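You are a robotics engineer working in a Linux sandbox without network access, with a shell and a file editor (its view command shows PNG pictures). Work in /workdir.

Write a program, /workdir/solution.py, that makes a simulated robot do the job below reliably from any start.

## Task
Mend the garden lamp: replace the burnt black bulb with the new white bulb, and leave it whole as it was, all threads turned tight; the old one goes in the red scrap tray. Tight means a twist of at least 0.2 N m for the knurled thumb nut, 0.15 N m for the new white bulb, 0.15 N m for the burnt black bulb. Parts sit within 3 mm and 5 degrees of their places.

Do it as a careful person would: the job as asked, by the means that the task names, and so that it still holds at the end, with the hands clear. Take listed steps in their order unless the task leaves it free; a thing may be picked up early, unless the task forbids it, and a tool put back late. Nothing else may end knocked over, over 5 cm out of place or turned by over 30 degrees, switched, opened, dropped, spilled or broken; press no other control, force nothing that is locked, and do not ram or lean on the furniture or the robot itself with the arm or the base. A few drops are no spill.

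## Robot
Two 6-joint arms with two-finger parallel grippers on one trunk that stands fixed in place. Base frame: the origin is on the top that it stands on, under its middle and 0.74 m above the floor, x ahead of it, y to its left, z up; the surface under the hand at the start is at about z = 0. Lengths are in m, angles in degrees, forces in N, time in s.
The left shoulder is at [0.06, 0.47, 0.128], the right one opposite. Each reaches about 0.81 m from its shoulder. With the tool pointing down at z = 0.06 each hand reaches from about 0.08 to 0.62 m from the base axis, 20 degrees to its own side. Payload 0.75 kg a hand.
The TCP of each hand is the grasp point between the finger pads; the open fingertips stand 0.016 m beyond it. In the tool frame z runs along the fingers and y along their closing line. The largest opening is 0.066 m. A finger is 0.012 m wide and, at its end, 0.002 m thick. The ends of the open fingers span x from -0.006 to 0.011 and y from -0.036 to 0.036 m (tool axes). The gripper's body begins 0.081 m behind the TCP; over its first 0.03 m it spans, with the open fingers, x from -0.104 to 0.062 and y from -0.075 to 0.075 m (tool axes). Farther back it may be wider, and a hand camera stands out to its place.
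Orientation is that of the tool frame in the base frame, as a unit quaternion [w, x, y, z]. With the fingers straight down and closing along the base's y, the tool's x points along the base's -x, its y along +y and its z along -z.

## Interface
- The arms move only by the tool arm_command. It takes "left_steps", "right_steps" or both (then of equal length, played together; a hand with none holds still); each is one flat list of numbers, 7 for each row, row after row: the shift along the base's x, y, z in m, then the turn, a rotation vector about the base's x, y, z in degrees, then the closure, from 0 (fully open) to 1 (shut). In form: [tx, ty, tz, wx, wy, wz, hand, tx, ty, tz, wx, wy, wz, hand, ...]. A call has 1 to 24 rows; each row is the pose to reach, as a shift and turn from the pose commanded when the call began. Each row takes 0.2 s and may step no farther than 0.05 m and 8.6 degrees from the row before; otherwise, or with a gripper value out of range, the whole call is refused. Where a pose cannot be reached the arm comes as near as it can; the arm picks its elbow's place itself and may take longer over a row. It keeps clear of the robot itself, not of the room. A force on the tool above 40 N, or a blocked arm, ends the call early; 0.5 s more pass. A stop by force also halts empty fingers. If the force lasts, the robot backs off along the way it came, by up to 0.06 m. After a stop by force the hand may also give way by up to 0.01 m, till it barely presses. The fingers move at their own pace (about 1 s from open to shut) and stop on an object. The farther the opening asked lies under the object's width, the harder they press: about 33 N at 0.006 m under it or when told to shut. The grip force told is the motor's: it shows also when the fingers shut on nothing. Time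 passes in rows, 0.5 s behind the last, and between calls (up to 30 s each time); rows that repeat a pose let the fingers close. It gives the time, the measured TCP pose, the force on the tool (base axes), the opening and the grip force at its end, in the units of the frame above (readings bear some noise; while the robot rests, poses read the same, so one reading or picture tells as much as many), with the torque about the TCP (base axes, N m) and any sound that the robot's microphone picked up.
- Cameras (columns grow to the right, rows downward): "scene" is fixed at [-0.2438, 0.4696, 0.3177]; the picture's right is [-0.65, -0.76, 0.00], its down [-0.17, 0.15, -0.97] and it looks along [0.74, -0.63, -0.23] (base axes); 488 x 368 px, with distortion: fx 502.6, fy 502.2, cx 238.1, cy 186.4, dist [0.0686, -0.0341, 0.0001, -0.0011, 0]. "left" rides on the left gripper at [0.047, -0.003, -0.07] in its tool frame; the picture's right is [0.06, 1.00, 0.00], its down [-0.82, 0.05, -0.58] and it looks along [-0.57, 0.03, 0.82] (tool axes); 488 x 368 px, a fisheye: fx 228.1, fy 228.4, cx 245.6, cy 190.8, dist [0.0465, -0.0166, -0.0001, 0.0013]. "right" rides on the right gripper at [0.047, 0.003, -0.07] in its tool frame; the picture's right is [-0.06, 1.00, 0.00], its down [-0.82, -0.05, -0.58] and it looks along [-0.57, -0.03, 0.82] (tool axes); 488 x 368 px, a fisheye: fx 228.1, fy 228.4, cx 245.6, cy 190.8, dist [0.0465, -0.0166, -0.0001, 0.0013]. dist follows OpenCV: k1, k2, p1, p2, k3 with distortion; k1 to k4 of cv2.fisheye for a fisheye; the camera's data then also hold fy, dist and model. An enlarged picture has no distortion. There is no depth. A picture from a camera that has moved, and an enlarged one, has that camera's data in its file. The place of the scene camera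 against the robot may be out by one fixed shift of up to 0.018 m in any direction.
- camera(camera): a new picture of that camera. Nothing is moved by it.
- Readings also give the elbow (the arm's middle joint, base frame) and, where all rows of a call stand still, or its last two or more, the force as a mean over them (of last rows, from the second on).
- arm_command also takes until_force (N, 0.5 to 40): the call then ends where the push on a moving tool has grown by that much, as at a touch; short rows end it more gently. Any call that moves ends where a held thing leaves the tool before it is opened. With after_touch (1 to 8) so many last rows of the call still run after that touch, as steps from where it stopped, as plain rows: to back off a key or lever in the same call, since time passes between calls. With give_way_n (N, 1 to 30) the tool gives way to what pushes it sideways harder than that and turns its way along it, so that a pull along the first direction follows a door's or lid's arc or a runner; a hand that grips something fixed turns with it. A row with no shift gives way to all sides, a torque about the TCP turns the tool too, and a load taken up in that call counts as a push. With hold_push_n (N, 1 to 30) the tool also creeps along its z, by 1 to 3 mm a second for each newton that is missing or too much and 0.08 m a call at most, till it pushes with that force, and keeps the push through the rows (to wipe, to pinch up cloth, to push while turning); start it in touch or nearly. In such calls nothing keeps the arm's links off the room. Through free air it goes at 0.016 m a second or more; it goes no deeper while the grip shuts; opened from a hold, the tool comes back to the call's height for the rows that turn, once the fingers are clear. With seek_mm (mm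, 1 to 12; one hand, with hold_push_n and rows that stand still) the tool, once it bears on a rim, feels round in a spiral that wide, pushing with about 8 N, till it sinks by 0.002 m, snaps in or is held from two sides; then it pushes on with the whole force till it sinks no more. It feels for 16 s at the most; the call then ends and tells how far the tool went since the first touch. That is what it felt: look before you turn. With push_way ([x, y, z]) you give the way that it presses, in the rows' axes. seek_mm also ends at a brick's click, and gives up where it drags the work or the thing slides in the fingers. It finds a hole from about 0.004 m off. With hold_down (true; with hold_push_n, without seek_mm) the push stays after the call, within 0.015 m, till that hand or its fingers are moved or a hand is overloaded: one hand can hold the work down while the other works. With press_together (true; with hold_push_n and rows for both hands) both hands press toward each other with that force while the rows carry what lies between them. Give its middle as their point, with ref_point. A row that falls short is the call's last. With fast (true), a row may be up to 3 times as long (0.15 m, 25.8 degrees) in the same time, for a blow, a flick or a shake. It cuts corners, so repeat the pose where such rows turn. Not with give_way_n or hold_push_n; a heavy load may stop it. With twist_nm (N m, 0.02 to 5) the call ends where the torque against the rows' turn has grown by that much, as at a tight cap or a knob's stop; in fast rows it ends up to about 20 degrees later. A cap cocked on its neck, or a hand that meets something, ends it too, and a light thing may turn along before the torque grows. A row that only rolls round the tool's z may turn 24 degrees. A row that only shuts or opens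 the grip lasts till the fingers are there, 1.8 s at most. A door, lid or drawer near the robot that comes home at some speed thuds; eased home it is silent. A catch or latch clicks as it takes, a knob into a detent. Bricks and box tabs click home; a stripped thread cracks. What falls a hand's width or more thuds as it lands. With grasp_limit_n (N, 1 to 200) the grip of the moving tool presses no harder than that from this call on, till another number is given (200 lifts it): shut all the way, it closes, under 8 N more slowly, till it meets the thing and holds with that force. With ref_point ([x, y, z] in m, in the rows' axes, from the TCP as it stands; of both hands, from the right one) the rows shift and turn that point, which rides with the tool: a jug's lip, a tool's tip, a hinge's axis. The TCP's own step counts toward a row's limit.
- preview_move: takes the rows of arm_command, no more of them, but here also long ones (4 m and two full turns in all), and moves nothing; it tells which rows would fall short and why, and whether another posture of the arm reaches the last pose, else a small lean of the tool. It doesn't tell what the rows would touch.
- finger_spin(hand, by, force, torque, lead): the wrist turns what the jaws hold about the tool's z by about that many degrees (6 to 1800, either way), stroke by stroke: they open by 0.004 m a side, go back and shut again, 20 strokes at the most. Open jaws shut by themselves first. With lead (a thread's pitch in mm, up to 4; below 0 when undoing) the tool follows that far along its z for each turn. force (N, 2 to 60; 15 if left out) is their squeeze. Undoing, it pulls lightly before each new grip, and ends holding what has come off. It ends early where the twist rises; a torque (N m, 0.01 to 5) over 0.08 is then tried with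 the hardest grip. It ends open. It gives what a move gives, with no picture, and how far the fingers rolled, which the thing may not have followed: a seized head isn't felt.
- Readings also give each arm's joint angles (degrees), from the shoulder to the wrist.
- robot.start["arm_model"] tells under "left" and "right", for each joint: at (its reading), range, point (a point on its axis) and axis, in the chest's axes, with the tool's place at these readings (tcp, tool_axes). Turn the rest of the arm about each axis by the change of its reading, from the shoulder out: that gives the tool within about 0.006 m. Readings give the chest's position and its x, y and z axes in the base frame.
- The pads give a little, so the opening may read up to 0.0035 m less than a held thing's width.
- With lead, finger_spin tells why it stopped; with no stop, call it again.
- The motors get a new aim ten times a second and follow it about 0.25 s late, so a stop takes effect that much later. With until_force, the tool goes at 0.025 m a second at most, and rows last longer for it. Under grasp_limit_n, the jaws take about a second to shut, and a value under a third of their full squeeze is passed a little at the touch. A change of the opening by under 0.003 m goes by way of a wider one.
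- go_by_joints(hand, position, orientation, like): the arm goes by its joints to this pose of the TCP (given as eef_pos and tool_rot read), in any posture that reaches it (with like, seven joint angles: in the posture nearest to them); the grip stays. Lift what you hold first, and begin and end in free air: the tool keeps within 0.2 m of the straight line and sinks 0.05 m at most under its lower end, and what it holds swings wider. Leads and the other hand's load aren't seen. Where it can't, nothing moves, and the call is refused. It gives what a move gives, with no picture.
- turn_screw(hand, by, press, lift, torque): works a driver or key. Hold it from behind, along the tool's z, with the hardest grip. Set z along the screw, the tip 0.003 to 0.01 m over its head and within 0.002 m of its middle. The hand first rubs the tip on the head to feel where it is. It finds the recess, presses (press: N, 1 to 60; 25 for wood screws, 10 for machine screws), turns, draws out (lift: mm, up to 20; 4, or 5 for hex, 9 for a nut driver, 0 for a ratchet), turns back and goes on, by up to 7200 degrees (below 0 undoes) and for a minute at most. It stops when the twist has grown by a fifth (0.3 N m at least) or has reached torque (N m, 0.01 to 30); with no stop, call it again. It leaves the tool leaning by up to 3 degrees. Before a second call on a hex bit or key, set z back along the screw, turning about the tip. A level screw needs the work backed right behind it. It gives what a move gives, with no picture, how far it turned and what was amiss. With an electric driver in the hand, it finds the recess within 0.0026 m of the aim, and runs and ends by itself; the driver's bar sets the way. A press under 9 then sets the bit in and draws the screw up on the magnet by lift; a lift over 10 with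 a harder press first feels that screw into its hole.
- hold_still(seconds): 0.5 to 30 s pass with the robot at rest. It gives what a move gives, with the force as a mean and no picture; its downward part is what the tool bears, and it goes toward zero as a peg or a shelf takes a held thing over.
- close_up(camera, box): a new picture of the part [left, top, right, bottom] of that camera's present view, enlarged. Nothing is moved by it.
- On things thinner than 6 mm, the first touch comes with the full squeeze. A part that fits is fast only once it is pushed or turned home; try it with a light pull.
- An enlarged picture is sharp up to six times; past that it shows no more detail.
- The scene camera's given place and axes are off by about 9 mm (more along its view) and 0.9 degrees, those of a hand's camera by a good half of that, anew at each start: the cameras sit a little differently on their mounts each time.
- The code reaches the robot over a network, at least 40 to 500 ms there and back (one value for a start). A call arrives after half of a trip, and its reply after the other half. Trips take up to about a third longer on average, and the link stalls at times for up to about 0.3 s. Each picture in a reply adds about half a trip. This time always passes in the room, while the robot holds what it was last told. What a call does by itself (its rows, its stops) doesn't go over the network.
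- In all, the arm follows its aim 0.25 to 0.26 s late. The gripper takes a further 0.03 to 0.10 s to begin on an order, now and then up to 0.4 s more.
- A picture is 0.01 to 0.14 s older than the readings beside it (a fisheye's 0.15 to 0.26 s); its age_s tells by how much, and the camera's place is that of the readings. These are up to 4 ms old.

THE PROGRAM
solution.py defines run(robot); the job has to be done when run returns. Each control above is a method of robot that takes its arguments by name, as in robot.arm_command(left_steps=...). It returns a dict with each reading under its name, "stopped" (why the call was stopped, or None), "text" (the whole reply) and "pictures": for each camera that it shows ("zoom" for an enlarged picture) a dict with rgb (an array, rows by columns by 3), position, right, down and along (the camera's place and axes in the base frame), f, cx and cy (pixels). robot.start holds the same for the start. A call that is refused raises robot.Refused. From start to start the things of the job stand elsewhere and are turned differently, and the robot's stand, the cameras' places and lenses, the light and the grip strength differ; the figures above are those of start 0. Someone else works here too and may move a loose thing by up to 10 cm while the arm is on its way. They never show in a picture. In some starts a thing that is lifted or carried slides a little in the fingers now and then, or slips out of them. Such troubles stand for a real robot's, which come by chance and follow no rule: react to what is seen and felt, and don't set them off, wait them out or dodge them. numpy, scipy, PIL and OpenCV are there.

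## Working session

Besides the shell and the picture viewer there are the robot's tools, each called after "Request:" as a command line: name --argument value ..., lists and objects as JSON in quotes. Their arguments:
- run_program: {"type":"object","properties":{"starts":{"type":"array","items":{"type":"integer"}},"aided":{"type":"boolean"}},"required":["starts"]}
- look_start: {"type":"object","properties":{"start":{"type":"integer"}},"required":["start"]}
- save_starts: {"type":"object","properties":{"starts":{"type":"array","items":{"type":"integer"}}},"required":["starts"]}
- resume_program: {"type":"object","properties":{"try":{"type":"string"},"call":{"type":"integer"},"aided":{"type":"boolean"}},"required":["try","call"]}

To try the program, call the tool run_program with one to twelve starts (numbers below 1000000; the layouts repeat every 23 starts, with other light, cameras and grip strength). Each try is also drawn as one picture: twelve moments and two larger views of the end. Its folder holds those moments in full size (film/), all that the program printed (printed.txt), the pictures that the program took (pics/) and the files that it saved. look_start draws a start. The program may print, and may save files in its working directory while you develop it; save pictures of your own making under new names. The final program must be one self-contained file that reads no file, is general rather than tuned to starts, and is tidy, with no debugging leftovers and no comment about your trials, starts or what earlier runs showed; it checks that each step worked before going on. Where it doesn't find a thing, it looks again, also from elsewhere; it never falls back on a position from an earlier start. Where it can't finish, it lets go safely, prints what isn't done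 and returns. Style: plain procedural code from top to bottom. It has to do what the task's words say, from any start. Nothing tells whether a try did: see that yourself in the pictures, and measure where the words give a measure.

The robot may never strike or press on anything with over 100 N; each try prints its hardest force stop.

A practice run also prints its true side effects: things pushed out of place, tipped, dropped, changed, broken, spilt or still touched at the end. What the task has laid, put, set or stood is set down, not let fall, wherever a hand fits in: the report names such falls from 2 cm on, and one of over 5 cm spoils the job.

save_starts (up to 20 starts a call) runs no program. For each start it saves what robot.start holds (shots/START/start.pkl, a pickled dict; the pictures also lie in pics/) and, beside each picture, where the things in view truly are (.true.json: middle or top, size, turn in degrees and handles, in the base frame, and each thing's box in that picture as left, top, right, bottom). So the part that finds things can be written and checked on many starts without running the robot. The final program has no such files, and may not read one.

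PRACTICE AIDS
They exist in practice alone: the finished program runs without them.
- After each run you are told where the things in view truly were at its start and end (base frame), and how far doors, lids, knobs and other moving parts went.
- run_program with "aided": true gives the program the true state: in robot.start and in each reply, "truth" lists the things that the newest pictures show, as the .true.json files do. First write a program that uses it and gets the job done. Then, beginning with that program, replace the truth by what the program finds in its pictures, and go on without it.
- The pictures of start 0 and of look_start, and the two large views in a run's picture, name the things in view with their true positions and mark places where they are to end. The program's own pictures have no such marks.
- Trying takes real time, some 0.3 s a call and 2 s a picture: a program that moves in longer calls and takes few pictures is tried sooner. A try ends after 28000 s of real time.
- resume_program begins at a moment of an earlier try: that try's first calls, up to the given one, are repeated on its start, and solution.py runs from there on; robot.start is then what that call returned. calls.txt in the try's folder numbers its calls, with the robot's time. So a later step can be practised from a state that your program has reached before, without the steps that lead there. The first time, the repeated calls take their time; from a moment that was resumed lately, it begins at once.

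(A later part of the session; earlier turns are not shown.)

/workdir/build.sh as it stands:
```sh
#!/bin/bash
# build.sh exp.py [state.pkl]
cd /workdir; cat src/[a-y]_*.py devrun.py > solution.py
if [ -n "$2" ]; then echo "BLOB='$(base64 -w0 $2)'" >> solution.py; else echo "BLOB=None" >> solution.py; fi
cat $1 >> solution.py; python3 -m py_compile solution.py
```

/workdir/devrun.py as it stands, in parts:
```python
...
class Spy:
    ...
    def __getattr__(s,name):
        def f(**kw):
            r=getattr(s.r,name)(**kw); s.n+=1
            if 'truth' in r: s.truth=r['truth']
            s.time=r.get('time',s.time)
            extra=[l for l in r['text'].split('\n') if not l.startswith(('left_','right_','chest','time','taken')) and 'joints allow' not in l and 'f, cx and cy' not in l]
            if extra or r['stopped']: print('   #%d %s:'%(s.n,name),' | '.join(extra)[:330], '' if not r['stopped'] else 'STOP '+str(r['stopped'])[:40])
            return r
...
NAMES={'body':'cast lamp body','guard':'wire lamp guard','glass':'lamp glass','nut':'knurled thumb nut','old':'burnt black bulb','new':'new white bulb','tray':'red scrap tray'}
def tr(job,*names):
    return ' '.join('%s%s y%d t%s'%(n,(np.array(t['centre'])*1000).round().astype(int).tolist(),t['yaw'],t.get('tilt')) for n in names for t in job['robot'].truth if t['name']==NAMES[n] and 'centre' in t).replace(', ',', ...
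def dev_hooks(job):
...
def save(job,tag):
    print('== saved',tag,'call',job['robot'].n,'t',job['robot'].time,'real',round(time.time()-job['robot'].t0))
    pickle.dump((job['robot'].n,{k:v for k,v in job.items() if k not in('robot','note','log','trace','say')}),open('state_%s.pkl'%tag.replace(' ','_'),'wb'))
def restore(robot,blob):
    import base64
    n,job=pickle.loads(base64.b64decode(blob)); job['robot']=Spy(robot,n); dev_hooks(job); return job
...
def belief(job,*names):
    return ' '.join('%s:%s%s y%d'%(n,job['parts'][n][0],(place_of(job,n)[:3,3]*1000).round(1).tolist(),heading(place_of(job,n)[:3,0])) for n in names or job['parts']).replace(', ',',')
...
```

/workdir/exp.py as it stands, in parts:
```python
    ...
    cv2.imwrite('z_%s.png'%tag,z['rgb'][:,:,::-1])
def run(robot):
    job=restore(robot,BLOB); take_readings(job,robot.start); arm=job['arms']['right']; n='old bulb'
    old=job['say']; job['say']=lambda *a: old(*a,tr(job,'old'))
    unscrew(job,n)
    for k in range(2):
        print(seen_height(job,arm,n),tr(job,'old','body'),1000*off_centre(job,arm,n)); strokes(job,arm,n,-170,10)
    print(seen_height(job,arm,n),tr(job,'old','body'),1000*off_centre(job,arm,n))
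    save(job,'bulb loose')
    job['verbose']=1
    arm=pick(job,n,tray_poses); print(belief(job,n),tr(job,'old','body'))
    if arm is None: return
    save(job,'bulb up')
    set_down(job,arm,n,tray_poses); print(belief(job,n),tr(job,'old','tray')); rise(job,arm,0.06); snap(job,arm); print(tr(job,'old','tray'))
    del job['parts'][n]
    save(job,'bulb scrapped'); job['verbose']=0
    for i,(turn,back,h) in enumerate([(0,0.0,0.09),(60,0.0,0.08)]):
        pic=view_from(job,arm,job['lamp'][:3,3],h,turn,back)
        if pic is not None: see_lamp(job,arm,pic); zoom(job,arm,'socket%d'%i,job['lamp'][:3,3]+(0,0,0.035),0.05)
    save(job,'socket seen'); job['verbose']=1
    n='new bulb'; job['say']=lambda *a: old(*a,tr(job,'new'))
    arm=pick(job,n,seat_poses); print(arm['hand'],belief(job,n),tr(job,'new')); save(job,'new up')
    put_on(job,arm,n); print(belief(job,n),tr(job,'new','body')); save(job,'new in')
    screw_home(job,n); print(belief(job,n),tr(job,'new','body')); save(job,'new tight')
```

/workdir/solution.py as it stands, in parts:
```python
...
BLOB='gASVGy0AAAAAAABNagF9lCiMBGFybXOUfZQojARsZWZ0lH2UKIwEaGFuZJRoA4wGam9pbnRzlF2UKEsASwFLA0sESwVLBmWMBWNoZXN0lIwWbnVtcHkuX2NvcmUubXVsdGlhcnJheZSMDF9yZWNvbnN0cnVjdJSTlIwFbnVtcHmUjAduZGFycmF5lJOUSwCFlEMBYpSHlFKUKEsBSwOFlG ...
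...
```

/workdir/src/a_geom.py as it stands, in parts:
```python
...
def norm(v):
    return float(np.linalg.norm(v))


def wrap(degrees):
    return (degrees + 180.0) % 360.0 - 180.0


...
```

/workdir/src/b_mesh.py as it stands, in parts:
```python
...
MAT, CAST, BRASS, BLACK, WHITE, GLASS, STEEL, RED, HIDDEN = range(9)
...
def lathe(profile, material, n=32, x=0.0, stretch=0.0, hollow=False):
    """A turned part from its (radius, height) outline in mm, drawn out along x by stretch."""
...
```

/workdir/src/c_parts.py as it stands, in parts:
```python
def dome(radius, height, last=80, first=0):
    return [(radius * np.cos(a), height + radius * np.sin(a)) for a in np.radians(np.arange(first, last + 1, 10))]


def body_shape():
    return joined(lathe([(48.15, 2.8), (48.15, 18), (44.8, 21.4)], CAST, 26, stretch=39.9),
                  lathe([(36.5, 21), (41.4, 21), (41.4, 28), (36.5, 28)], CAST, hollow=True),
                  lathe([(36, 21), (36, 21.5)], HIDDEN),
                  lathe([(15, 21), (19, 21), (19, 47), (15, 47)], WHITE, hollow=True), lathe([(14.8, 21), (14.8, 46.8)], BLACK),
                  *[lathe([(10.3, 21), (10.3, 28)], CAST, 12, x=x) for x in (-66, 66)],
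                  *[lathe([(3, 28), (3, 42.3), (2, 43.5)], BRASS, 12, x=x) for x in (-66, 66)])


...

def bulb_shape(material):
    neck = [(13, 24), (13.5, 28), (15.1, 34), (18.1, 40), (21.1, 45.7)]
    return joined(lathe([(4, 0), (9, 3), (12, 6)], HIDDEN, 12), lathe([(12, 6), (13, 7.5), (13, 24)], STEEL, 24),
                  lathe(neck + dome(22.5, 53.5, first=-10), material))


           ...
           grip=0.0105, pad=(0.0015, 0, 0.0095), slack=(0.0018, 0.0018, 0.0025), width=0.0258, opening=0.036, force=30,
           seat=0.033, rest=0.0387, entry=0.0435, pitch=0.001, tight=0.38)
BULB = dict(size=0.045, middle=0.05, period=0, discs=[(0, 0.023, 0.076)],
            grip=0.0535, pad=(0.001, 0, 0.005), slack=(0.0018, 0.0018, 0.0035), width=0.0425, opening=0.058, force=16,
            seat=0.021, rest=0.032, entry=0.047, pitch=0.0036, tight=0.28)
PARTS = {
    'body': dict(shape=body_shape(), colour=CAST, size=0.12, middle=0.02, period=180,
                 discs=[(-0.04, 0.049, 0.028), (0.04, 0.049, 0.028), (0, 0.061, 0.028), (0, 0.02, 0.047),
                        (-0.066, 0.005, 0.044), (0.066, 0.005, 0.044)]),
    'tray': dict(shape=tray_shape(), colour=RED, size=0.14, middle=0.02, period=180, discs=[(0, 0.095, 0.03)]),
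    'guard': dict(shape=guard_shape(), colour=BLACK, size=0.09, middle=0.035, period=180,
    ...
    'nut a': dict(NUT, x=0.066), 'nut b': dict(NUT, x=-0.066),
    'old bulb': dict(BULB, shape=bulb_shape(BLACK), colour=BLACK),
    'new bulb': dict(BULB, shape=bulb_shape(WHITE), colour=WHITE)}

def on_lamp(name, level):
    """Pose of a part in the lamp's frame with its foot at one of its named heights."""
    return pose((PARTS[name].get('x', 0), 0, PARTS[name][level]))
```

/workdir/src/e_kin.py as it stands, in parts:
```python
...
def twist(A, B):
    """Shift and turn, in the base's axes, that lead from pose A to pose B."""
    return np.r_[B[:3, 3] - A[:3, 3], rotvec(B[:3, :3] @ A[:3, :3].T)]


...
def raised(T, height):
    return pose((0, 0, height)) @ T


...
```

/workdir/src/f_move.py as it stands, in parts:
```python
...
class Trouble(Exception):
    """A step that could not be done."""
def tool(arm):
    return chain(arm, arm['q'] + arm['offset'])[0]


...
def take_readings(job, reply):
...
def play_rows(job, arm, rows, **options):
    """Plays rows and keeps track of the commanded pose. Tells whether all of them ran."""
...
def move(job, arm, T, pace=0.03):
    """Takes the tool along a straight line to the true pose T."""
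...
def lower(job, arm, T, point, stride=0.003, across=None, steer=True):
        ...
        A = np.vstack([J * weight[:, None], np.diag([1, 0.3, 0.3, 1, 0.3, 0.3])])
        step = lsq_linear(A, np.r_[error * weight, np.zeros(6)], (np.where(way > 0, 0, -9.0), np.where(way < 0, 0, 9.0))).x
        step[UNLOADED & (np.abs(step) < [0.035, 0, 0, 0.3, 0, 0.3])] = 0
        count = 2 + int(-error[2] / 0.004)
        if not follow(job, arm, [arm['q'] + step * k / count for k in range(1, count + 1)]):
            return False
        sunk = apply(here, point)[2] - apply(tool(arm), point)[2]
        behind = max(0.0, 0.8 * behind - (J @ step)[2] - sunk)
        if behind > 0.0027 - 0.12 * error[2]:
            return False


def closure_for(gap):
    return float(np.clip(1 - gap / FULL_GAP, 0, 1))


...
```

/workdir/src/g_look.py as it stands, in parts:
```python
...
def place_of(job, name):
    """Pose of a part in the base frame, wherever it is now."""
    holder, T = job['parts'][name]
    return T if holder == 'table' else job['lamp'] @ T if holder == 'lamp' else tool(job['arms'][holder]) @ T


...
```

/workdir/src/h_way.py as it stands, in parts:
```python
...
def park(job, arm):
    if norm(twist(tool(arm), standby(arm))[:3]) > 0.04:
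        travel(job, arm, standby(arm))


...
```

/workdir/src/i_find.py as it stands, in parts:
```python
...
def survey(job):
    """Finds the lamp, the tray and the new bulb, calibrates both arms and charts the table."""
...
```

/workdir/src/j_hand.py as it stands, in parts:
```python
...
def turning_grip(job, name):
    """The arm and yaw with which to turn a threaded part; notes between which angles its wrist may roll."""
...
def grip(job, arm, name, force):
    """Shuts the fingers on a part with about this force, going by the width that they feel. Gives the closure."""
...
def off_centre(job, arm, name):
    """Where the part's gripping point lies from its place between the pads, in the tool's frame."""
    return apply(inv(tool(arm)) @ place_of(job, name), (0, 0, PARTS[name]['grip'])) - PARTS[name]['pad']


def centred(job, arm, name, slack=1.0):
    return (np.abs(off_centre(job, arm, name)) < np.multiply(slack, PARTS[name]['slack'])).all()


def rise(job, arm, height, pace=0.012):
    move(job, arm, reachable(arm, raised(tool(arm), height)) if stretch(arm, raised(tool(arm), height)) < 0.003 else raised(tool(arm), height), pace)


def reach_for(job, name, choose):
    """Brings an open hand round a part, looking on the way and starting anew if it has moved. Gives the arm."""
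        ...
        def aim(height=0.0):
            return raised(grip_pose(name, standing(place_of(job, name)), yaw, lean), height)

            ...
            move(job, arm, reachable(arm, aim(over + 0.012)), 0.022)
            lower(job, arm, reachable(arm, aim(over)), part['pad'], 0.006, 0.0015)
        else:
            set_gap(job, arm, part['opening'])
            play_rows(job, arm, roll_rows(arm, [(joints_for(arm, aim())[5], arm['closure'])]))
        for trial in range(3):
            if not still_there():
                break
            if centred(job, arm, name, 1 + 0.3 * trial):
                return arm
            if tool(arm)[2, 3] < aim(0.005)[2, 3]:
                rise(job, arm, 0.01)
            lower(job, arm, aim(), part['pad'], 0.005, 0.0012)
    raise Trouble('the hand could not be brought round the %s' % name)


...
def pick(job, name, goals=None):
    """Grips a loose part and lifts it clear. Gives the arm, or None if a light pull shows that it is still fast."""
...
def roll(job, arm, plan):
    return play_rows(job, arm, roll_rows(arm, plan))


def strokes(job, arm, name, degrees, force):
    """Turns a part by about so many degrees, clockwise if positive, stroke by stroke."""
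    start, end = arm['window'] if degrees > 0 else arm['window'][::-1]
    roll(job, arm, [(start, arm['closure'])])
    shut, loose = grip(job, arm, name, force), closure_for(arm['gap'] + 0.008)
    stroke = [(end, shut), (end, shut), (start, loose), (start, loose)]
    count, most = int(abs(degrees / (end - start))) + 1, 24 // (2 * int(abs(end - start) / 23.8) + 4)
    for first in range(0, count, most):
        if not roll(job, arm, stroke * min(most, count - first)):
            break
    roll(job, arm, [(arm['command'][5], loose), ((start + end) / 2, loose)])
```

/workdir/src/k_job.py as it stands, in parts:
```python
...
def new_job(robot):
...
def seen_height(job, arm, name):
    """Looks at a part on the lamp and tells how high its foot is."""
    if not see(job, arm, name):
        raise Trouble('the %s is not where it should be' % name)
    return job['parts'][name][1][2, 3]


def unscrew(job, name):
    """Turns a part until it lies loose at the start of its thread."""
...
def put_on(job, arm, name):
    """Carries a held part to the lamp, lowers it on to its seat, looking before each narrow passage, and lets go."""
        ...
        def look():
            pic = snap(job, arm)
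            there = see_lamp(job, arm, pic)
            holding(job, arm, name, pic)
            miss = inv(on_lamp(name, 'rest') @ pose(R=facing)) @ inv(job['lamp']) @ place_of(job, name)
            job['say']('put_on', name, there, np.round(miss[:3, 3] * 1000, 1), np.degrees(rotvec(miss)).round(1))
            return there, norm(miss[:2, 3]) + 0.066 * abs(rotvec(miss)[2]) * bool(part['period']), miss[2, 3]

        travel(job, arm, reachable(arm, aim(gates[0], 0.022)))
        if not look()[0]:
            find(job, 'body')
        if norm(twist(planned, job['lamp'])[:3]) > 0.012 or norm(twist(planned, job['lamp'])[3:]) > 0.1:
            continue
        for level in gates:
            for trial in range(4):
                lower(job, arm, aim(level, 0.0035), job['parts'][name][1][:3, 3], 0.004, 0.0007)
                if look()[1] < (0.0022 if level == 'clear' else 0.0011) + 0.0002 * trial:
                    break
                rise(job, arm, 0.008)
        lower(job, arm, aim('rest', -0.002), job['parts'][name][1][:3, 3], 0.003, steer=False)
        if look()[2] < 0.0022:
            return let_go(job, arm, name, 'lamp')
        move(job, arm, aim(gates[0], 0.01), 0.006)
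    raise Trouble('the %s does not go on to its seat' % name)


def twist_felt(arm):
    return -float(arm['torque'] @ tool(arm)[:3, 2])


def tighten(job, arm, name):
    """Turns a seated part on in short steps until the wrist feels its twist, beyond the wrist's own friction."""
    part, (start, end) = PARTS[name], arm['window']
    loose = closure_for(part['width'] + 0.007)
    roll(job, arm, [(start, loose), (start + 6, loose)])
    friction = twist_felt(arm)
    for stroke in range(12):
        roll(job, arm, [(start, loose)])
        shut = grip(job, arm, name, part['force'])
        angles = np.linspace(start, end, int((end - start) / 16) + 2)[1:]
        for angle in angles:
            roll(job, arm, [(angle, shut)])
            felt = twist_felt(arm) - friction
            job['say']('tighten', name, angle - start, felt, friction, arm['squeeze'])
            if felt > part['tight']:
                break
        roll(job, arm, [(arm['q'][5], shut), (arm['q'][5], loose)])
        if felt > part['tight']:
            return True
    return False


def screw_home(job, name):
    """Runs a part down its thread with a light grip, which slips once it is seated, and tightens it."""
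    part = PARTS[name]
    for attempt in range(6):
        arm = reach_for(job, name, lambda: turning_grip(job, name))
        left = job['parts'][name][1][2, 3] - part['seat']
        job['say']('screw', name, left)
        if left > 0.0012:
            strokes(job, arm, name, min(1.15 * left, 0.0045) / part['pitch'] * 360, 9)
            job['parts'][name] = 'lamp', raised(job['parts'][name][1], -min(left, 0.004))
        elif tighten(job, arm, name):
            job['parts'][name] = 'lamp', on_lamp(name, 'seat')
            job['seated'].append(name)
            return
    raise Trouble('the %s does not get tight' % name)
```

View /workdir/v/m.png

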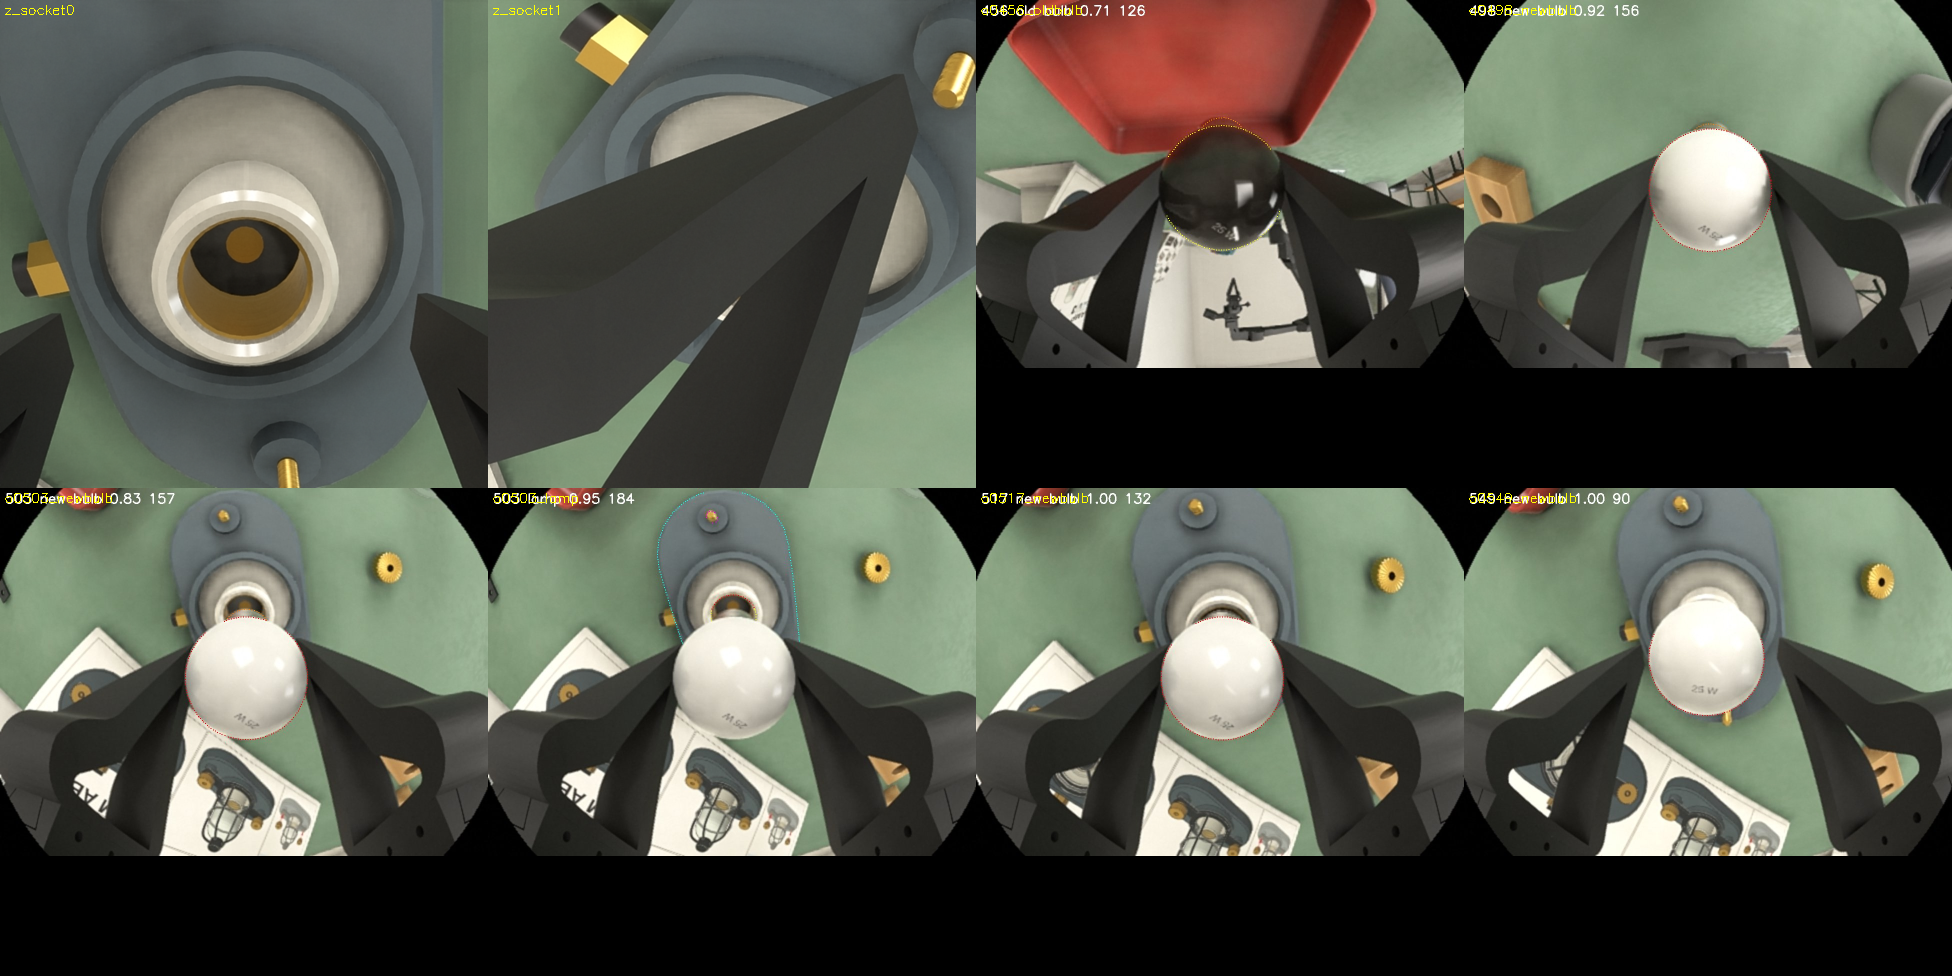

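```bash
cd /workdir && python3 - <<'E'
p='/workdir/src/c_parts.py'; s=open(p).read()
s=s.replace("seat=0.021, rest=0.032, entry=0.047, pitch=0.0036, tight=0.28)","seat=0.021, rest=0.03, entry=0.047, pitch=0.0036, spare=0.0022, tight=0.25)")
s=s.replace("pitch=0.001, tight=0.38)","pitch=0.001, spare=-0.0012, tight=0.33)")
s=s.replace("def bulb_shape(material):","def bulb_shape(material, radius):").replace("dome(22.5, 53.5, first=-10)","dome(radius, 53.5, first=-10)")
s=s.replace("bulb_shape(BLACK)","bulb_shape(BLACK, 22.5)").replace("bulb_shape(WHITE)","bulb_shape(WHITE, 22.8)")
s=s.replace("lathe([(15, 21), (19, 21), (19, 47), (15, 47)], WHITE, hollow=True), lathe([(14.8, 21), (14.8, 46.8)], BLACK),","lathe([(14.2, 21), (19, 21), (19, 47), (14.2, 47)], WHITE, hollow=True), lathe([(14, 21), (14, 46.8)], BLACK),")
open(p,'w').write(s)

p='/workdir/src/f_move.py'; s=open(p).read()
s=s.replace("        if behind > 0.0027 - 0.12 * error[2]:","        if behind > (0.007 if steer else 0.003):")
open(p,'w').write(s)

p='/workdir/src/j_hand.py'; s=open(p).read()
s=s.replace('''            if centred(job, arm, name, 1 + 0.3 * trial):
                return arm
            if tool(arm)[2, 3] < aim(0.005)[2, 3]:
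                rise(job, arm, 0.01)
''','''            tilt = norm(twist(tool(arm), aim())[3:5])
            if centred(job, arm, name, 1 + 0.3 * trial) and tilt < 0.03 + 0.01 * trial:
                return arm
            if tool(arm)[2, 3] < aim(0.005)[2, 3] or tilt > 0.03:
                move(job, arm, aim(0.015), 0.006)
''')
s=s.replace('''    stroke = [(end, shut), (end, shut), (start, loose), (start, loose)]
    count, most = int(abs(degrees / (end - start))) + 1, 24 // (2 * int(abs(end - start) / 23.8) + 4)
''','''    count, most = int(abs(degrees / (end - start))) + 1, 24 // (2 * int(abs(end - start) / 23.8) + 4)
    stroke = [(start + degrees / count, shut)] * 2 + [(start, loose)] * 2
''')
open(p,'w').write(s)

p='/workdir/src/k_job.py'; s=open(p).read()
s=s.replace('''                if look()[1] < (0.0022 if level == 'clear' else 0.0011) + 0.0002 * trial:
                    break
                rise(job, arm, 0.008)
''','''                if look()[1] < (0.0022 if level == 'clear' else 0.0011) + 0.0002 * trial:
                    break
                move(job, arm, aim(level, 0.015), 0.006)
''')
a=s.index("def tighten("); s=s[:a]+'''def tighten(job, arm, name):
    """Turns a part on in short steps until the wrist feels its twist, beyond the wrist's own friction."""
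    part, (start, end) = PARTS[name], arm['window']
    loose = closure_for(part['width'] + 0.007)
    roll(job, arm, [(start, loose), (start + 6, loose)])
    friction, plateaus = max(twist_felt(arm), 0.04), 0
    for stroke in range(int(450 / (end - start))):
        roll(job, arm, [(start, loose)])
        shut, angle, felt = grip(job, arm, name, part['force']), start, 0.0
        while angle < end - 1 and felt < part['tight']:
            angle = min(end, angle + (16 if felt < 0.1 or 'x' in part else 8))
            roll(job, arm, [(angle, shut)])
            felt = twist_felt(arm) - friction
            job['say']('tighten', name, angle - start, felt, friction, arm['squeeze'])
        roll(job, arm, [(arm['q'][5], shut), (arm['q'][5], loose)])
        plateaus += felt > 0.8 * part['tight']
        if felt >= part['tight'] or plateaus == 3:
            break
    roll(job, arm, [((start + end) / 2, loose)])
    return felt > 0.8 * part['tight']


def screw_home(job, name):
    """Runs a part down its thread with a light grip and tightens it."""
    part = PARTS[name]
    arm = reach_for(job, name, lambda: turning_grip(job, name))
    for attempt in range(8):
        left = seen_height(job, arm, name) - part['seat']
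        job['say']('screw', name, left, off_centre(job, arm, name) * 1000)
        if not centred(job, arm, name, (1.5, 1.5, 1.2)):
            arm = reach_for(job, name, lambda: turning_grip(job, name))
        if left > max(part['spare'], 0) + 0.0013:
            down = min(left - part['spare'], 0.0045)
            strokes(job, arm, name, down / part['pitch'] * 360, 9)
            job['parts'][name] = 'lamp', raised(job['parts'][name][1], -min(left, 0.9 * down))
        elif tighten(job, arm, name) and seen_height(job, arm, name) < part['seat'] + 0.002:
            job['parts'][name] = 'lamp', on_lamp(name, 'seat')
            job['seated'].append(name)
            return
    raise Trouble('the %s does not get tight' % name)
'''
open(p,'w').write(s)

s=open('/workdir/exp.py').read()
s=s[:s.index('def run(')]+'''def run(robot):
    job=restore(robot,BLOB); take_readings(job,robot.start); job['verbose']=1; old=job['say']
    n='new bulb'; job['say']=lambda *a: old(*a,tr(job,n.split()[0],'body'))
    screw_home(job,n); print(belief(job,n),tr(job,'new','body')); save(job,'new tight')
    for n in ('glass','guard','nut a','nut b'):
        arm=pick(job,n,seat_poses); print(arm['hand'],belief(job,n),tr(job,n.split()[0])); save(job,n+' up')
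        put_on(job,arm,n); print(belief(job,n),tr(job,n.split()[0],'body')); save(job,n+' on')
        if 'pitch' in PARTS[n]: screw_home(job,n)
        else: job['parts'][n]='lamp',on_lamp(n,'seat'); job['seated'].append(n)
    for arm in job['arms'].values(): park(job,arm)
'''
open('/workdir/exp.py','w').write(s)
E
./build.sh exp.py runs/025_start0/state_new_in.pkl
```

```text
(no output)
```

Request:
resume_program --try "025_start0" --call 518 --aided true

```text
start 0: the program ran to its end; ended at 1434 s after 373 calls; force stops 0; side effects: none; picture: runs/026_start0/film.png
truly, at the start (base frame, m): cast lamp body middle [0.371, -0.11, 0.024], turned -123.0 degrees; lamp glass middle [0.365, -0.108, 0.064], turned -123.0 degrees; wire lamp guard middle [0.365, -0.108, 0.078], turned -123.0 degrees; new white bulb middle [0.157, 0.06, 0.038], turned -25.0 degrees; knurled thumb nut middle [0.401, -0.052, 0.04], turned -123.0 degrees; knurled thumb nut middle [0.329, -0.163, 0.04], turned -123.0 degrees; burnt black bulb middle [0.365, -0.108, 0.059], turned -123.0 degrees; red scrap tray top [0.32, -0.32, 0.004], turned -90.0 degrees; bulb block middle [0.33, 0.195, 0.014], turned -90.0 degrees; leaflet middle [0.583, 0.012, 0.133], turned -92.0 degrees; red scrap tray middle [0.32, -0.32, 0.015], turned -90.0 degrees; blue cartridge fuse middle [0.38, 0.372, 0.03], turned -90.0 degrees
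truly, at the end (base frame, m): cast lamp body middle [0.369, -0.109, 0.024], turned -121.0 degrees; lamp glass middle [0.363, -0.107, 0.064], turned -121.0 degrees; wire lamp guard middle [0.364, -0.106, 0.078], turned -122.0 degrees; new white bulb middle [0.364, -0.107, 0.059], turned 103.0 degrees; knurled thumb nut middle [0.398, -0.05, 0.04], turned -94.0 degrees; knurled thumb nut middle [0.329, -0.163, 0.041], turned -80.0 degrees; burnt black bulb middle [0.312, -0.321, 0.023], turned 161.0 degrees; red scrap tray top [0.32, -0.32, 0.004], turned -90.0 degrees; porcelain screw cap middle [0.293, 0.443, 0.019], turned -90.0 degrees; porcelain screw cap middle [0.225, 0.477, 0.019], turned -90.0 degrees; porcelain screw cap middle [0.293, 0.511, 0.019], turned -90.0 degrees; grey cartridge fuse middle [0.38, 0.454, 0.03], turned -90.0 degrees; green cartridge fuse middle [0.38, 0.413, 0.03], turned -90.0 degrees; yellow cartridge fuse middle [0.38, 0.495, 0.03], turned -90.0 degrees; porcelain screw cap middle [0.225, 0.545, 0.019], turned -90.0 degrees; blue cartridge fuse middle [0.38, 0.372, 0.03], turned -90.0 degrees
t[330,-163,49] y61 t0 body[370,-109,24] y-121 t0 #828 t1308
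nut b:lamp[331.2,-159.1,40.7] y58 nut[398,-50,40] y-92 t0 nut[330,-163,46] y61 t0 body[370,-109,24] y-121 t0
== saved nut b on call 829 t 1309.4 real 900
    fit #831 lamp 0.86 396
    fit #831 nut b 0.95 103
      lower [-0.2, -0.6, -19.6, -0.5, 0.0, 0.2]
      lower [1.0, -0.9, -9.4, 0.1, 0.1, -0.3]
      lower [1.2, -1.1, -5.7, 0.3, 0.0, -0.3]
      lower [-0.0, 0.5, -0.7, 0.2, 0.0, -0.2]
      lower [0.0, 0.6, 0.2, 0.2, 0.0, -0.1]
    fit #837 lamp 0.86 410
    fit #837 nut b 0.93 102
    fit #838 lamp 0.87 406
    fit #838 nut b 0.95 101
   screw nut b 0.0053 [-0.4  0.7 -0.6] nut[398,-50,40] y-92 t0 nut[330,-163,46] y61 t0 body[370,-109,24] y-121 t0 #838 t1317
    fit #851 lamp 0.86 362
    fit #851 nut b 0.92 100
   screw nut b 0.0014 [-3.   1.4 -1. ] nut[398,-50,40] y-92 t0 nut[330,-163,43] y-165 t0 body[370,-109,24] y-121 t0 #851 t1368
    fit #854 lamp 0.83 374
    fit #854 nut b 0.95 101
      lower [0.3, -1.4, -19.3, -0.3, 0.0, 0.1]
      lower [1.1, -0.6, -12.1, -0.3, -0.1, 0.2]
      lower [1.0, -0.5, -4.7, 0.1, -0.5, 0.1]
      lower [0.1, -1.2, -1.4, -0.0, -0.3, 0.1]
      lower [0.3, -0.8, 0.2, -0.0, -0.3, 0.2]
    fit #860 lamp 0.83 384
    fit #860 nut b 0.90 100
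    fit #869 lamp 0.85 350
    fit #869 nut b 0.88 101
   screw nut b 0.001 [-1.3  0.1 -1.6] nut[398,-50,40] y-92 t0 nut[329,-163,41] y19 t0 body[370,-109,24] y-121 t0 #869 t1409
   tighten nut b 16.0 0.0804 0.04 28.7 nut[398,-50,40] y-93 t0 nut[329,-163,41] y5 t0 body[370,-109,24] y-121 t0 #873 t1413
   tighten nut b 32.0 0.2221 0.04 28.5 nut[398,-50,40] y-93 t0 nut[329,-163,41] y-11 t0 body[370,-109,24] y-121 t0 #874 t1414
   tighten nut b 47.0 0.0885 0.04 28.5 nut[398,-50,40] y-93 t0 nut[329,-163,41] y-23 t0 body[370,-109,24] y-121 t0 #875 t1414
   tighten nut b 16.0 0.2125 0.04 25.6 nut[398,-50,40] y-94 t0 nut[329,-163,41] y-37 t0 body[369,-109,24] y-121 t0 #879 t1419
   tighten nut b 32.0 0.1904 0.04 25.2 nut[398,-50,40] y-94 t0 nut[329,-163,41] y-53 t0 body[369,-109,24] y-121 t0 #880 t1420
   tighten nut b 47.0 0.2212 0.04 25.0 nut[398,-50,40] y-94 t0 nut[329,-163,41] y-67 t0 body[369,-109,24] y-121 t0 #881 t1421
   tighten nut b 16.0 0.1918 0.04 27.5 nut[398,-50,40] y-94 t0 nut[329,-163,41] y-69 t0 body[369,-109,24] y-121 t0 #885 t1425
   tighten nut b 32.0 0.3488 0.04 20.3 nut[398,-50,40] y-94 t0 nut[329,-163,41] y-80 t0 body[369,-109,24] y-121 t0 #886 t1426
    fit #889 lamp 0.87 340
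    fit #889 nut b 0.92 104
```

```bash
cd /workdir; cat runs/026_start0/printed.txt | grep -v "lower \[" | grep -v "fit #" | cut -c1-220
```

```text
   screw new bulb 0.0096 [-1.8  0.2  0.2] new[364,-107,68] y-85 t0 body[370,-110,24] y-122 t0 #544 t870
   screw new bulb 0.0055 [-2.8  0.6 -1.2] new[364,-107,64] y-138 t0 body[370,-110,24] y-122 t0 #551 t887
   screw new bulb 0.0021 [-4.9  1.5 -1.3] new[364,-107,61] y-103 t0 body[370,-110,24] y-122 t0 #573 t917
   tighten new bulb 16.0 0.0799 0.04 19.1 new[364,-107,61] y-118 t0 body[370,-110,24] y-122 t0 #585 t928
   tighten new bulb 32.0 -0.0219 0.04 19.9 new[364,-107,61] y-134 t0 body[370,-110,24] y-122 t0 #586 t929
   tighten new bulb 48.0 -0.0298 0.04 19.3 new[364,-107,60] y-150 t0 body[370,-110,24] y-122 t0 #587 t930
   tighten new bulb 64.0 0.0335 0.04 19.3 new[364,-107,60] y-166 t0 body[370,-110,24] y-122 t0 #588 t931
   tighten new bulb 80.0 0.0532 0.04 19.8 new[364,-107,60] y178 t0 body[370,-110,24] y-122 t0 #589 t932
   tighten new bulb 94.0 0.073 0.04 18.7 new[364,-107,60] y164 t0 body[370,-110,24] y-122 t0 #590 t933
   tighten new bulb 16.0 0.0701 0.04 14.3 new[364,-107,60] y149 t0 body[370,-110,24] y-122 t0 #594 t938
   tighten new bulb 32.0 0.0441 0.04 14.9 new[364,-107,60] y132 t0 body[370,-110,24] y-122 t0 #595 t938
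   tighten new bulb 48.0 0.0329 0.04 14.6 new[364,-107,59] y117 t0 body[370,-110,24] y-122 t0 #596 t939
   tighten new bulb 64.0 0.2846 0.04 14.4 new[364,-107,59] y102 t0 body[370,-110,24] y-122 t0 #597 t940
new bulb:lamp[363.5,-104.4,21.1] y58 new[364,-107,59] y102 t0 body[370,-110,24] y-122 t0
== saved new tight call 600 t 942.2 real 170
right glass:right[148.5,-101.1,17.5] y54 glass[148,-107,59] y-125 t0
== saved glass up call 618 t 962.0 real 206
   put_on glass True [-1.3  0.7 99.2] [ 0.3  0.3 -0.1] glass[362,-108,163] y-121 t1 body[370,-110,24] y-122 t0 #621 t967
   put_on glass True [ 0.9 -0.1 81.2] [ 0.4  0.3 -0. ] glass[364,-107,145] y-121 t1 body[370,-110,24] y-122 t0 #626 t972
   put_on glass True [0.1 0.6 9. ] [ 0.4  0.  -0.2] glass[363,-108,73] y-121 t0 body[370,-110,24] y-122 t0 #635 t984
   put_on glass True [1.8 0.4 0.5] [ 0.3 -0.3  0.1] glass[364,-106,65] y-121 t0 body[370,-110,24] y-122 t0 #641 t990
glass:lamp[364.4,-102.1,21.3] y58 glass[364,-106,64] y-121 t0 body[370,-110,24] y-122 t0
== saved glass on call 642 t 991.2 real 264
right guard:right[515.4,-400.6,11.2] y67 guard[519,-402,60] y-112 t0
== saved guard up call 664 t 1016.8 real 299
   put_on guard True [ 1.   3.2 94.4] [ 0.2 -0.3  0.3] guard[361,-104,173] y-121 t1 body[370,-110,24] y-122 t0 #667 t1024
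   put_on guard True [ 0.7  1.2 83.9] [ 0.2  0.2 -0.1] guard[363,-106,162] y-122 t0 body[370,-110,24] y-122 t0 #674 t1031
   put_on guard True [ 0.5 -0.1 16.1] [-0.1 -0.1 -0.2] guard[363,-107,94] y-122 t0 body[370,-110,24] y-122 t0 #684 t1043
   put_on guard True [ 1.  -0.2 -0.3] [0.6 0.5 0.1] guard[365,-106,78] y-122 t0 body[370,-110,24] y-122 t0 #695 t1054
guard:lamp[364.2,-103.4,28.8] y58 guard[365,-107,78] y-122 t0 body[370,-110,24] y-122 t0
== saved guard on call 696 t 1055.5 real 366
right nut a:right[250.9,-49.1,12.4] y-31 nut[251,-54,20] y83 t0 nut[237,-174,8] y122 t0
== saved nut a up call 712 t 1075.9 real 394
   put_on nut a True [ 0.1  1.  30.2] [ 0.  -0.1 -0.5] nut[398,-50,75] y173 t1 nut[237,-174,8] y122 t0 body[370,-110,24] y-122 t0 #718 t1090
   put_on nut a True [ 0.2 -0.4  6.7] [-0.   0.3 -0.5] nut[399,-51,51] y173 t1 nut[237,-174,8] y122 t0 body[370,-110,24] y-122 t0 #723 t1096
   put_on nut a True [ 0.8 -0.4  4.3] [-0.1  0.1 -0.4] nut[400,-51,49] y173 t1 nut[237,-174,8] y122 t0 body[370,-110,24] y-122 t0 #726 t1099
   put_on nut a True [-0.2 -0.7 26.3] [ 0.2  0.2 -0.2] nut[399,-51,72] y173 t1 nut[237,-174,8] y122 t0 body[370,-110,24] y-122 t0 #730 t1102
   put_on nut a True [0.8 0.6 8.6] [0.1 0.2 0. ] nut[399,-50,54] y173 t1 nut[237,-174,8] y122 t0 body[370,-110,24] y-122 t0 #736 t1109
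   put_on nut a True [0.  0.7 1.3] [0.1 0.6 1.1] nut[399,-51,46] y173 t0 nut[237,-174,8] y122 t0 body[370,-110,24] y-122 t0 #741 t1114
nut a:lamp[399.5,-46.9,39.8] y59 nut[399,-51,46] y173 t0 nut[237,-174,8] y122 t0 body[370,-110,24] y-122 t0
== saved nut a on call 742 t 1115.2 real 469
   screw nut a 0.0072 [ 0.7  0.5 -1.6] nut[399,-51,46] y173 t0 nut[237,-174,8] y122 t0 body[370,-110,24] y-122 t0 #751 t1123
   screw nut a 0.0027 [ 1.6  0.4 -3.4] nut[399,-51,43] y-108 t0 nut[237,-174,8] y122 t0 body[370,-110,24] y-122 t0 #767 t1193
   screw nut a 0.0006 [ 1.3 -2.2 -2.7] nut[398,-50,40] y-73 t0 nut[237,-174,8] y122 t0 body[370,-109,24] y-121 t0 #792 t1264
   tighten nut a 16.0 0.3097 0.04 25.5 nut[398,-50,40] y-86 t0 nut[237,-174,8] y122 t0 body[370,-109,24] y-121 t0 #796 t1269
   tighten nut a 22.569 0.3411 0.04 26.0 nut[398,-50,40] y-92 t0 nut[237,-174,8] y122 t0 body[370,-109,24] y-121 t0 #797 t1270
right nut b:right[239.7,-164.2,14.7] y119 nut[398,-50,40] y-92 t0 nut[239,-172,22] y122 t1
== saved nut b up call 816 t 1294.8 real 865
   put_on nut b True [-1.6  1.7 22.2] [ 0.3  0.3 -0.1] nut[398,-50,40] y-92 t0 nut[328,-164,70] y62 t1 body[370,-109,24] y-121 t0 #819 t1299
   put_on nut b True [ 0.2 -0.   9.4] [ 0.1 -0.2 -0.3] nut[398,-50,40] y-92 t0 nut[330,-163,57] y61 t0 body[370,-109,24] y-121 t0 #823 t1303
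   put_on nut b True [-0.  -0.1  1.2] [ 0.2  0.2 -0.5] nut[398,-50,40] y-92 t0 nut[330,-163,49] y61 t0 body[370,-109,24] y-121 t0 #828 t1308
nut b:lamp[331.2,-159.1,40.7] y58 nut[398,-50,40] y-92 t0 nut[330,-163,46] y61 t0 body[370,-109,24] y-121 t0
== saved nut b on call 829 t 1309.4 real 900
   screw nut b 0.0053 [-0.4  0.7 -0.6] nut[398,-50,40] y-92 t0 nut[330,-163,46] y61 t0 body[370,-109,24] y-121 t0 #838 t1317
   screw nut b 0.0014 [-3.   1.4 -1. ] nut[398,-50,40] y-92 t0 nut[330,-163,43] y-165 t0 body[370,-109,24] y-121 t0 #851 t1368
   screw nut b 0.001 [-1.3  0.1 -1.6] nut[398,-50,40] y-92 t0 nut[329,-163,41] y19 t0 body[370,-109,24] y-121 t0 #869 t1409
   tighten nut b 16.0 0.0804 0.04 28.7 nut[398,-50,40] y-93 t0 nut[329,-163,41] y5 t0 body[370,-109,24] y-121 t0 #873 t1413
   tighten nut b 32.0 0.2221 0.04 28.5 nut[398,-50,40] y-93 t0 nut[329,-163,41] y-11 t0 body[370,-109,24] y-121 t0 #874 t1414
   tighten nut b 47.0 0.0885 0.04 28.5 nut[398,-50,40] y-93 t0 nut[329,-163,41] y-23 t0 body[370,-109,24] y-121 t0 #875 t1414
   tighten nut b 16.0 0.2125 0.04 25.6 nut[398,-50,40] y-94 t0 nut[329,-163,41] y-37 t0 body[369,-109,24] y-121 t0 #879 t1419
   tighten nut b 32.0 0.1904 0.04 25.2 nut[398,-50,40] y-94 t0 nut[329,-163,41] y-53 t0 body[369,-109,24] y-121 t0 #880 t1420
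   tighten nut b 47.0 0.2212 0.04 25.0 nut[398,-50,40] y-94 t0 nut[329,-163,41] y-67 t0 body[369,-109,24] y-121 t0 #881 t1421
   tighten nut b 16.0 0.1918 0.04 27.5 nut[398,-50,40] y-94 t0 nut[329,-163,41] y-69 t0 body[369,-109,24] y-121 t0 #885 t1425
   tighten nut b 32.0 0.3488 0.04 20.3 nut[398,-50,40] y-94 t0 nut[329,-163,41] y-80 t0 body[369,-109,24] y-121 t0 #886 t1426
```

```bash
cd /workdir
cat > exp3.py <<'E'
def yawof(job,n):
    p=place_of(job,n)[:3,3]; T=job['robot'].truth
    t=min([t for t in T if t['name']==NAMES['nut']],key=lambda t:norm(np.array(t['centre'])-p))
    b=[t for t in T if t['name']==NAMES['body']][0]
    return int(wrap(t['yaw']-b['yaw'])),int(round(t['centre'][2]*1000))
def curve(job,arm,n,sign,strokes_,step,force=33):
    start,end=arm['window'][::sign]; loose=closure_for(0.033)
    for k in range(strokes_):
        roll(job,arm,[(start,loose)]); shut=grip(job,arm,n,force); out=['%d:%.2f'%(yawof(job,n)[0],twist_felt(arm))]
        for a in np.arange(start+sign*step,end+sign*0.1,sign*step):
            roll(job,arm,[(a,shut)]); out.append('%d:%.2f'%(yawof(job,n)[0],twist_felt(arm)))
        sq=arm['squeeze']; top=twist_felt(arm); F=job['robot'].last[arm['hand']+'_force']
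        roll(job,arm,[(arm['q'][5],shut),(arm['q'][5],loose)])
        print('  curve',' '.join(out),'sq',sq,'then',yawof(job,n),'F',F)
        if sign>0 and top>0.5: break
def run(robot):
    robot=Spy(robot); job=new_job(robot); dev_hooks(job)
    survey(job); save(job,'survey')
    def width(n):
        arm=turning_grip(job,n)[0]; return arm['window'][1]-arm['window'][0]-abs(sum(arm['window']))/100
    n=max(('nut a','nut b'),key=width)
    arm=reach_for(job,n,lambda:turning_grip(job,n)); print(n,arm['hand'],np.round(arm['window']),1000*off_centre(job,arm,n))
    job['seated'].remove(n)
    curve(job,arm,n,-1,2,7.8)
    end,start=arm['window']; shut,loose=closure_for(0.0238),closure_for(0.032); mid=(start+end)/2
    variants={'A':([(mid,shut),(end,shut),(end,shut),(mid,loose),(start,loose),(start,loose)],0),
      'B':([(mid,shut),(end,shut),(end,loose),(mid,loose),(start,loose),(start,shut)],0),
      'C':([(end,shut),(end,loose),(start,loose),(start,shut)],1),
      'D':([(end,shut),(end,shut),(start,loose),(start,loose)],1),
      'E':([(mid,shut),(end,shut),(mid,loose),(start,loose)],0)}
    for tag,(plan,fast) in variants.items():
        roll(job,arm,[(start,loose),(start,plan[-1][1])]); y0=yawof(job,n)[0]; t0=robot.time; r0=time.time()
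        rows=[[0,0,0,*(arm['aim'][:3,2]*(a-arm['command'][5])),c] for a,c in plan*4]
        try: play_rows(job,arm,rows,**({'fast':True} if fast else {}))
        except robot.Refused as e: print(tag,'refused',str(e)[:200]); continue
        arm['closure']=plan[-1][1]
        print('  variant',tag,'turn',(yawof(job,n)[0]-y0)%360,'of',round(4*(start-end)),'t',round(robot.time-t0,1),'real',round(time.time()-r0,1))
    roll(job,arm,[(start,loose),(mid,loose)])
    job['parts'][n]='lamp',raised(job['parts'][n][1],0.002)
    for k in range(3):
        unscrew(job,n); arm=pick(job,n)
        if arm: break
    save(job,'up'); put_on(job,arm,n); print('on',yawof(job,n)); save(job,'on')
    arm=reach_for(job,n,lambda:turning_grip(job,n))
    for k in range(14):
        y=yawof(job,n); strokes(job,arm,n,185,9); print('  run',(y[0]-yawof(job,n)[0])%360,yawof(job,n),end='')
        if (y[0]-yawof(job,n)[0])%360<60: break
    print(seen_height(job,arm,n),1000*off_centre(job,arm,n)); save(job,'stalled')
    arm=reach_for(job,n,lambda:turning_grip(job,n)); print(1000*off_centre(job,arm,n))
    curve(job,arm,n,1,5,7.8); curve(job,arm,n,-1,3,7.8); save(job,'end')
E
sed -i "s/r=getattr(s.r,name)(\*\*kw); s.n+=1/r=getattr(s.r,name)(**kw); s.n+=1; s.last=r/" devrun.py
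./build.sh exp3.py
```

```text
(no output)
```

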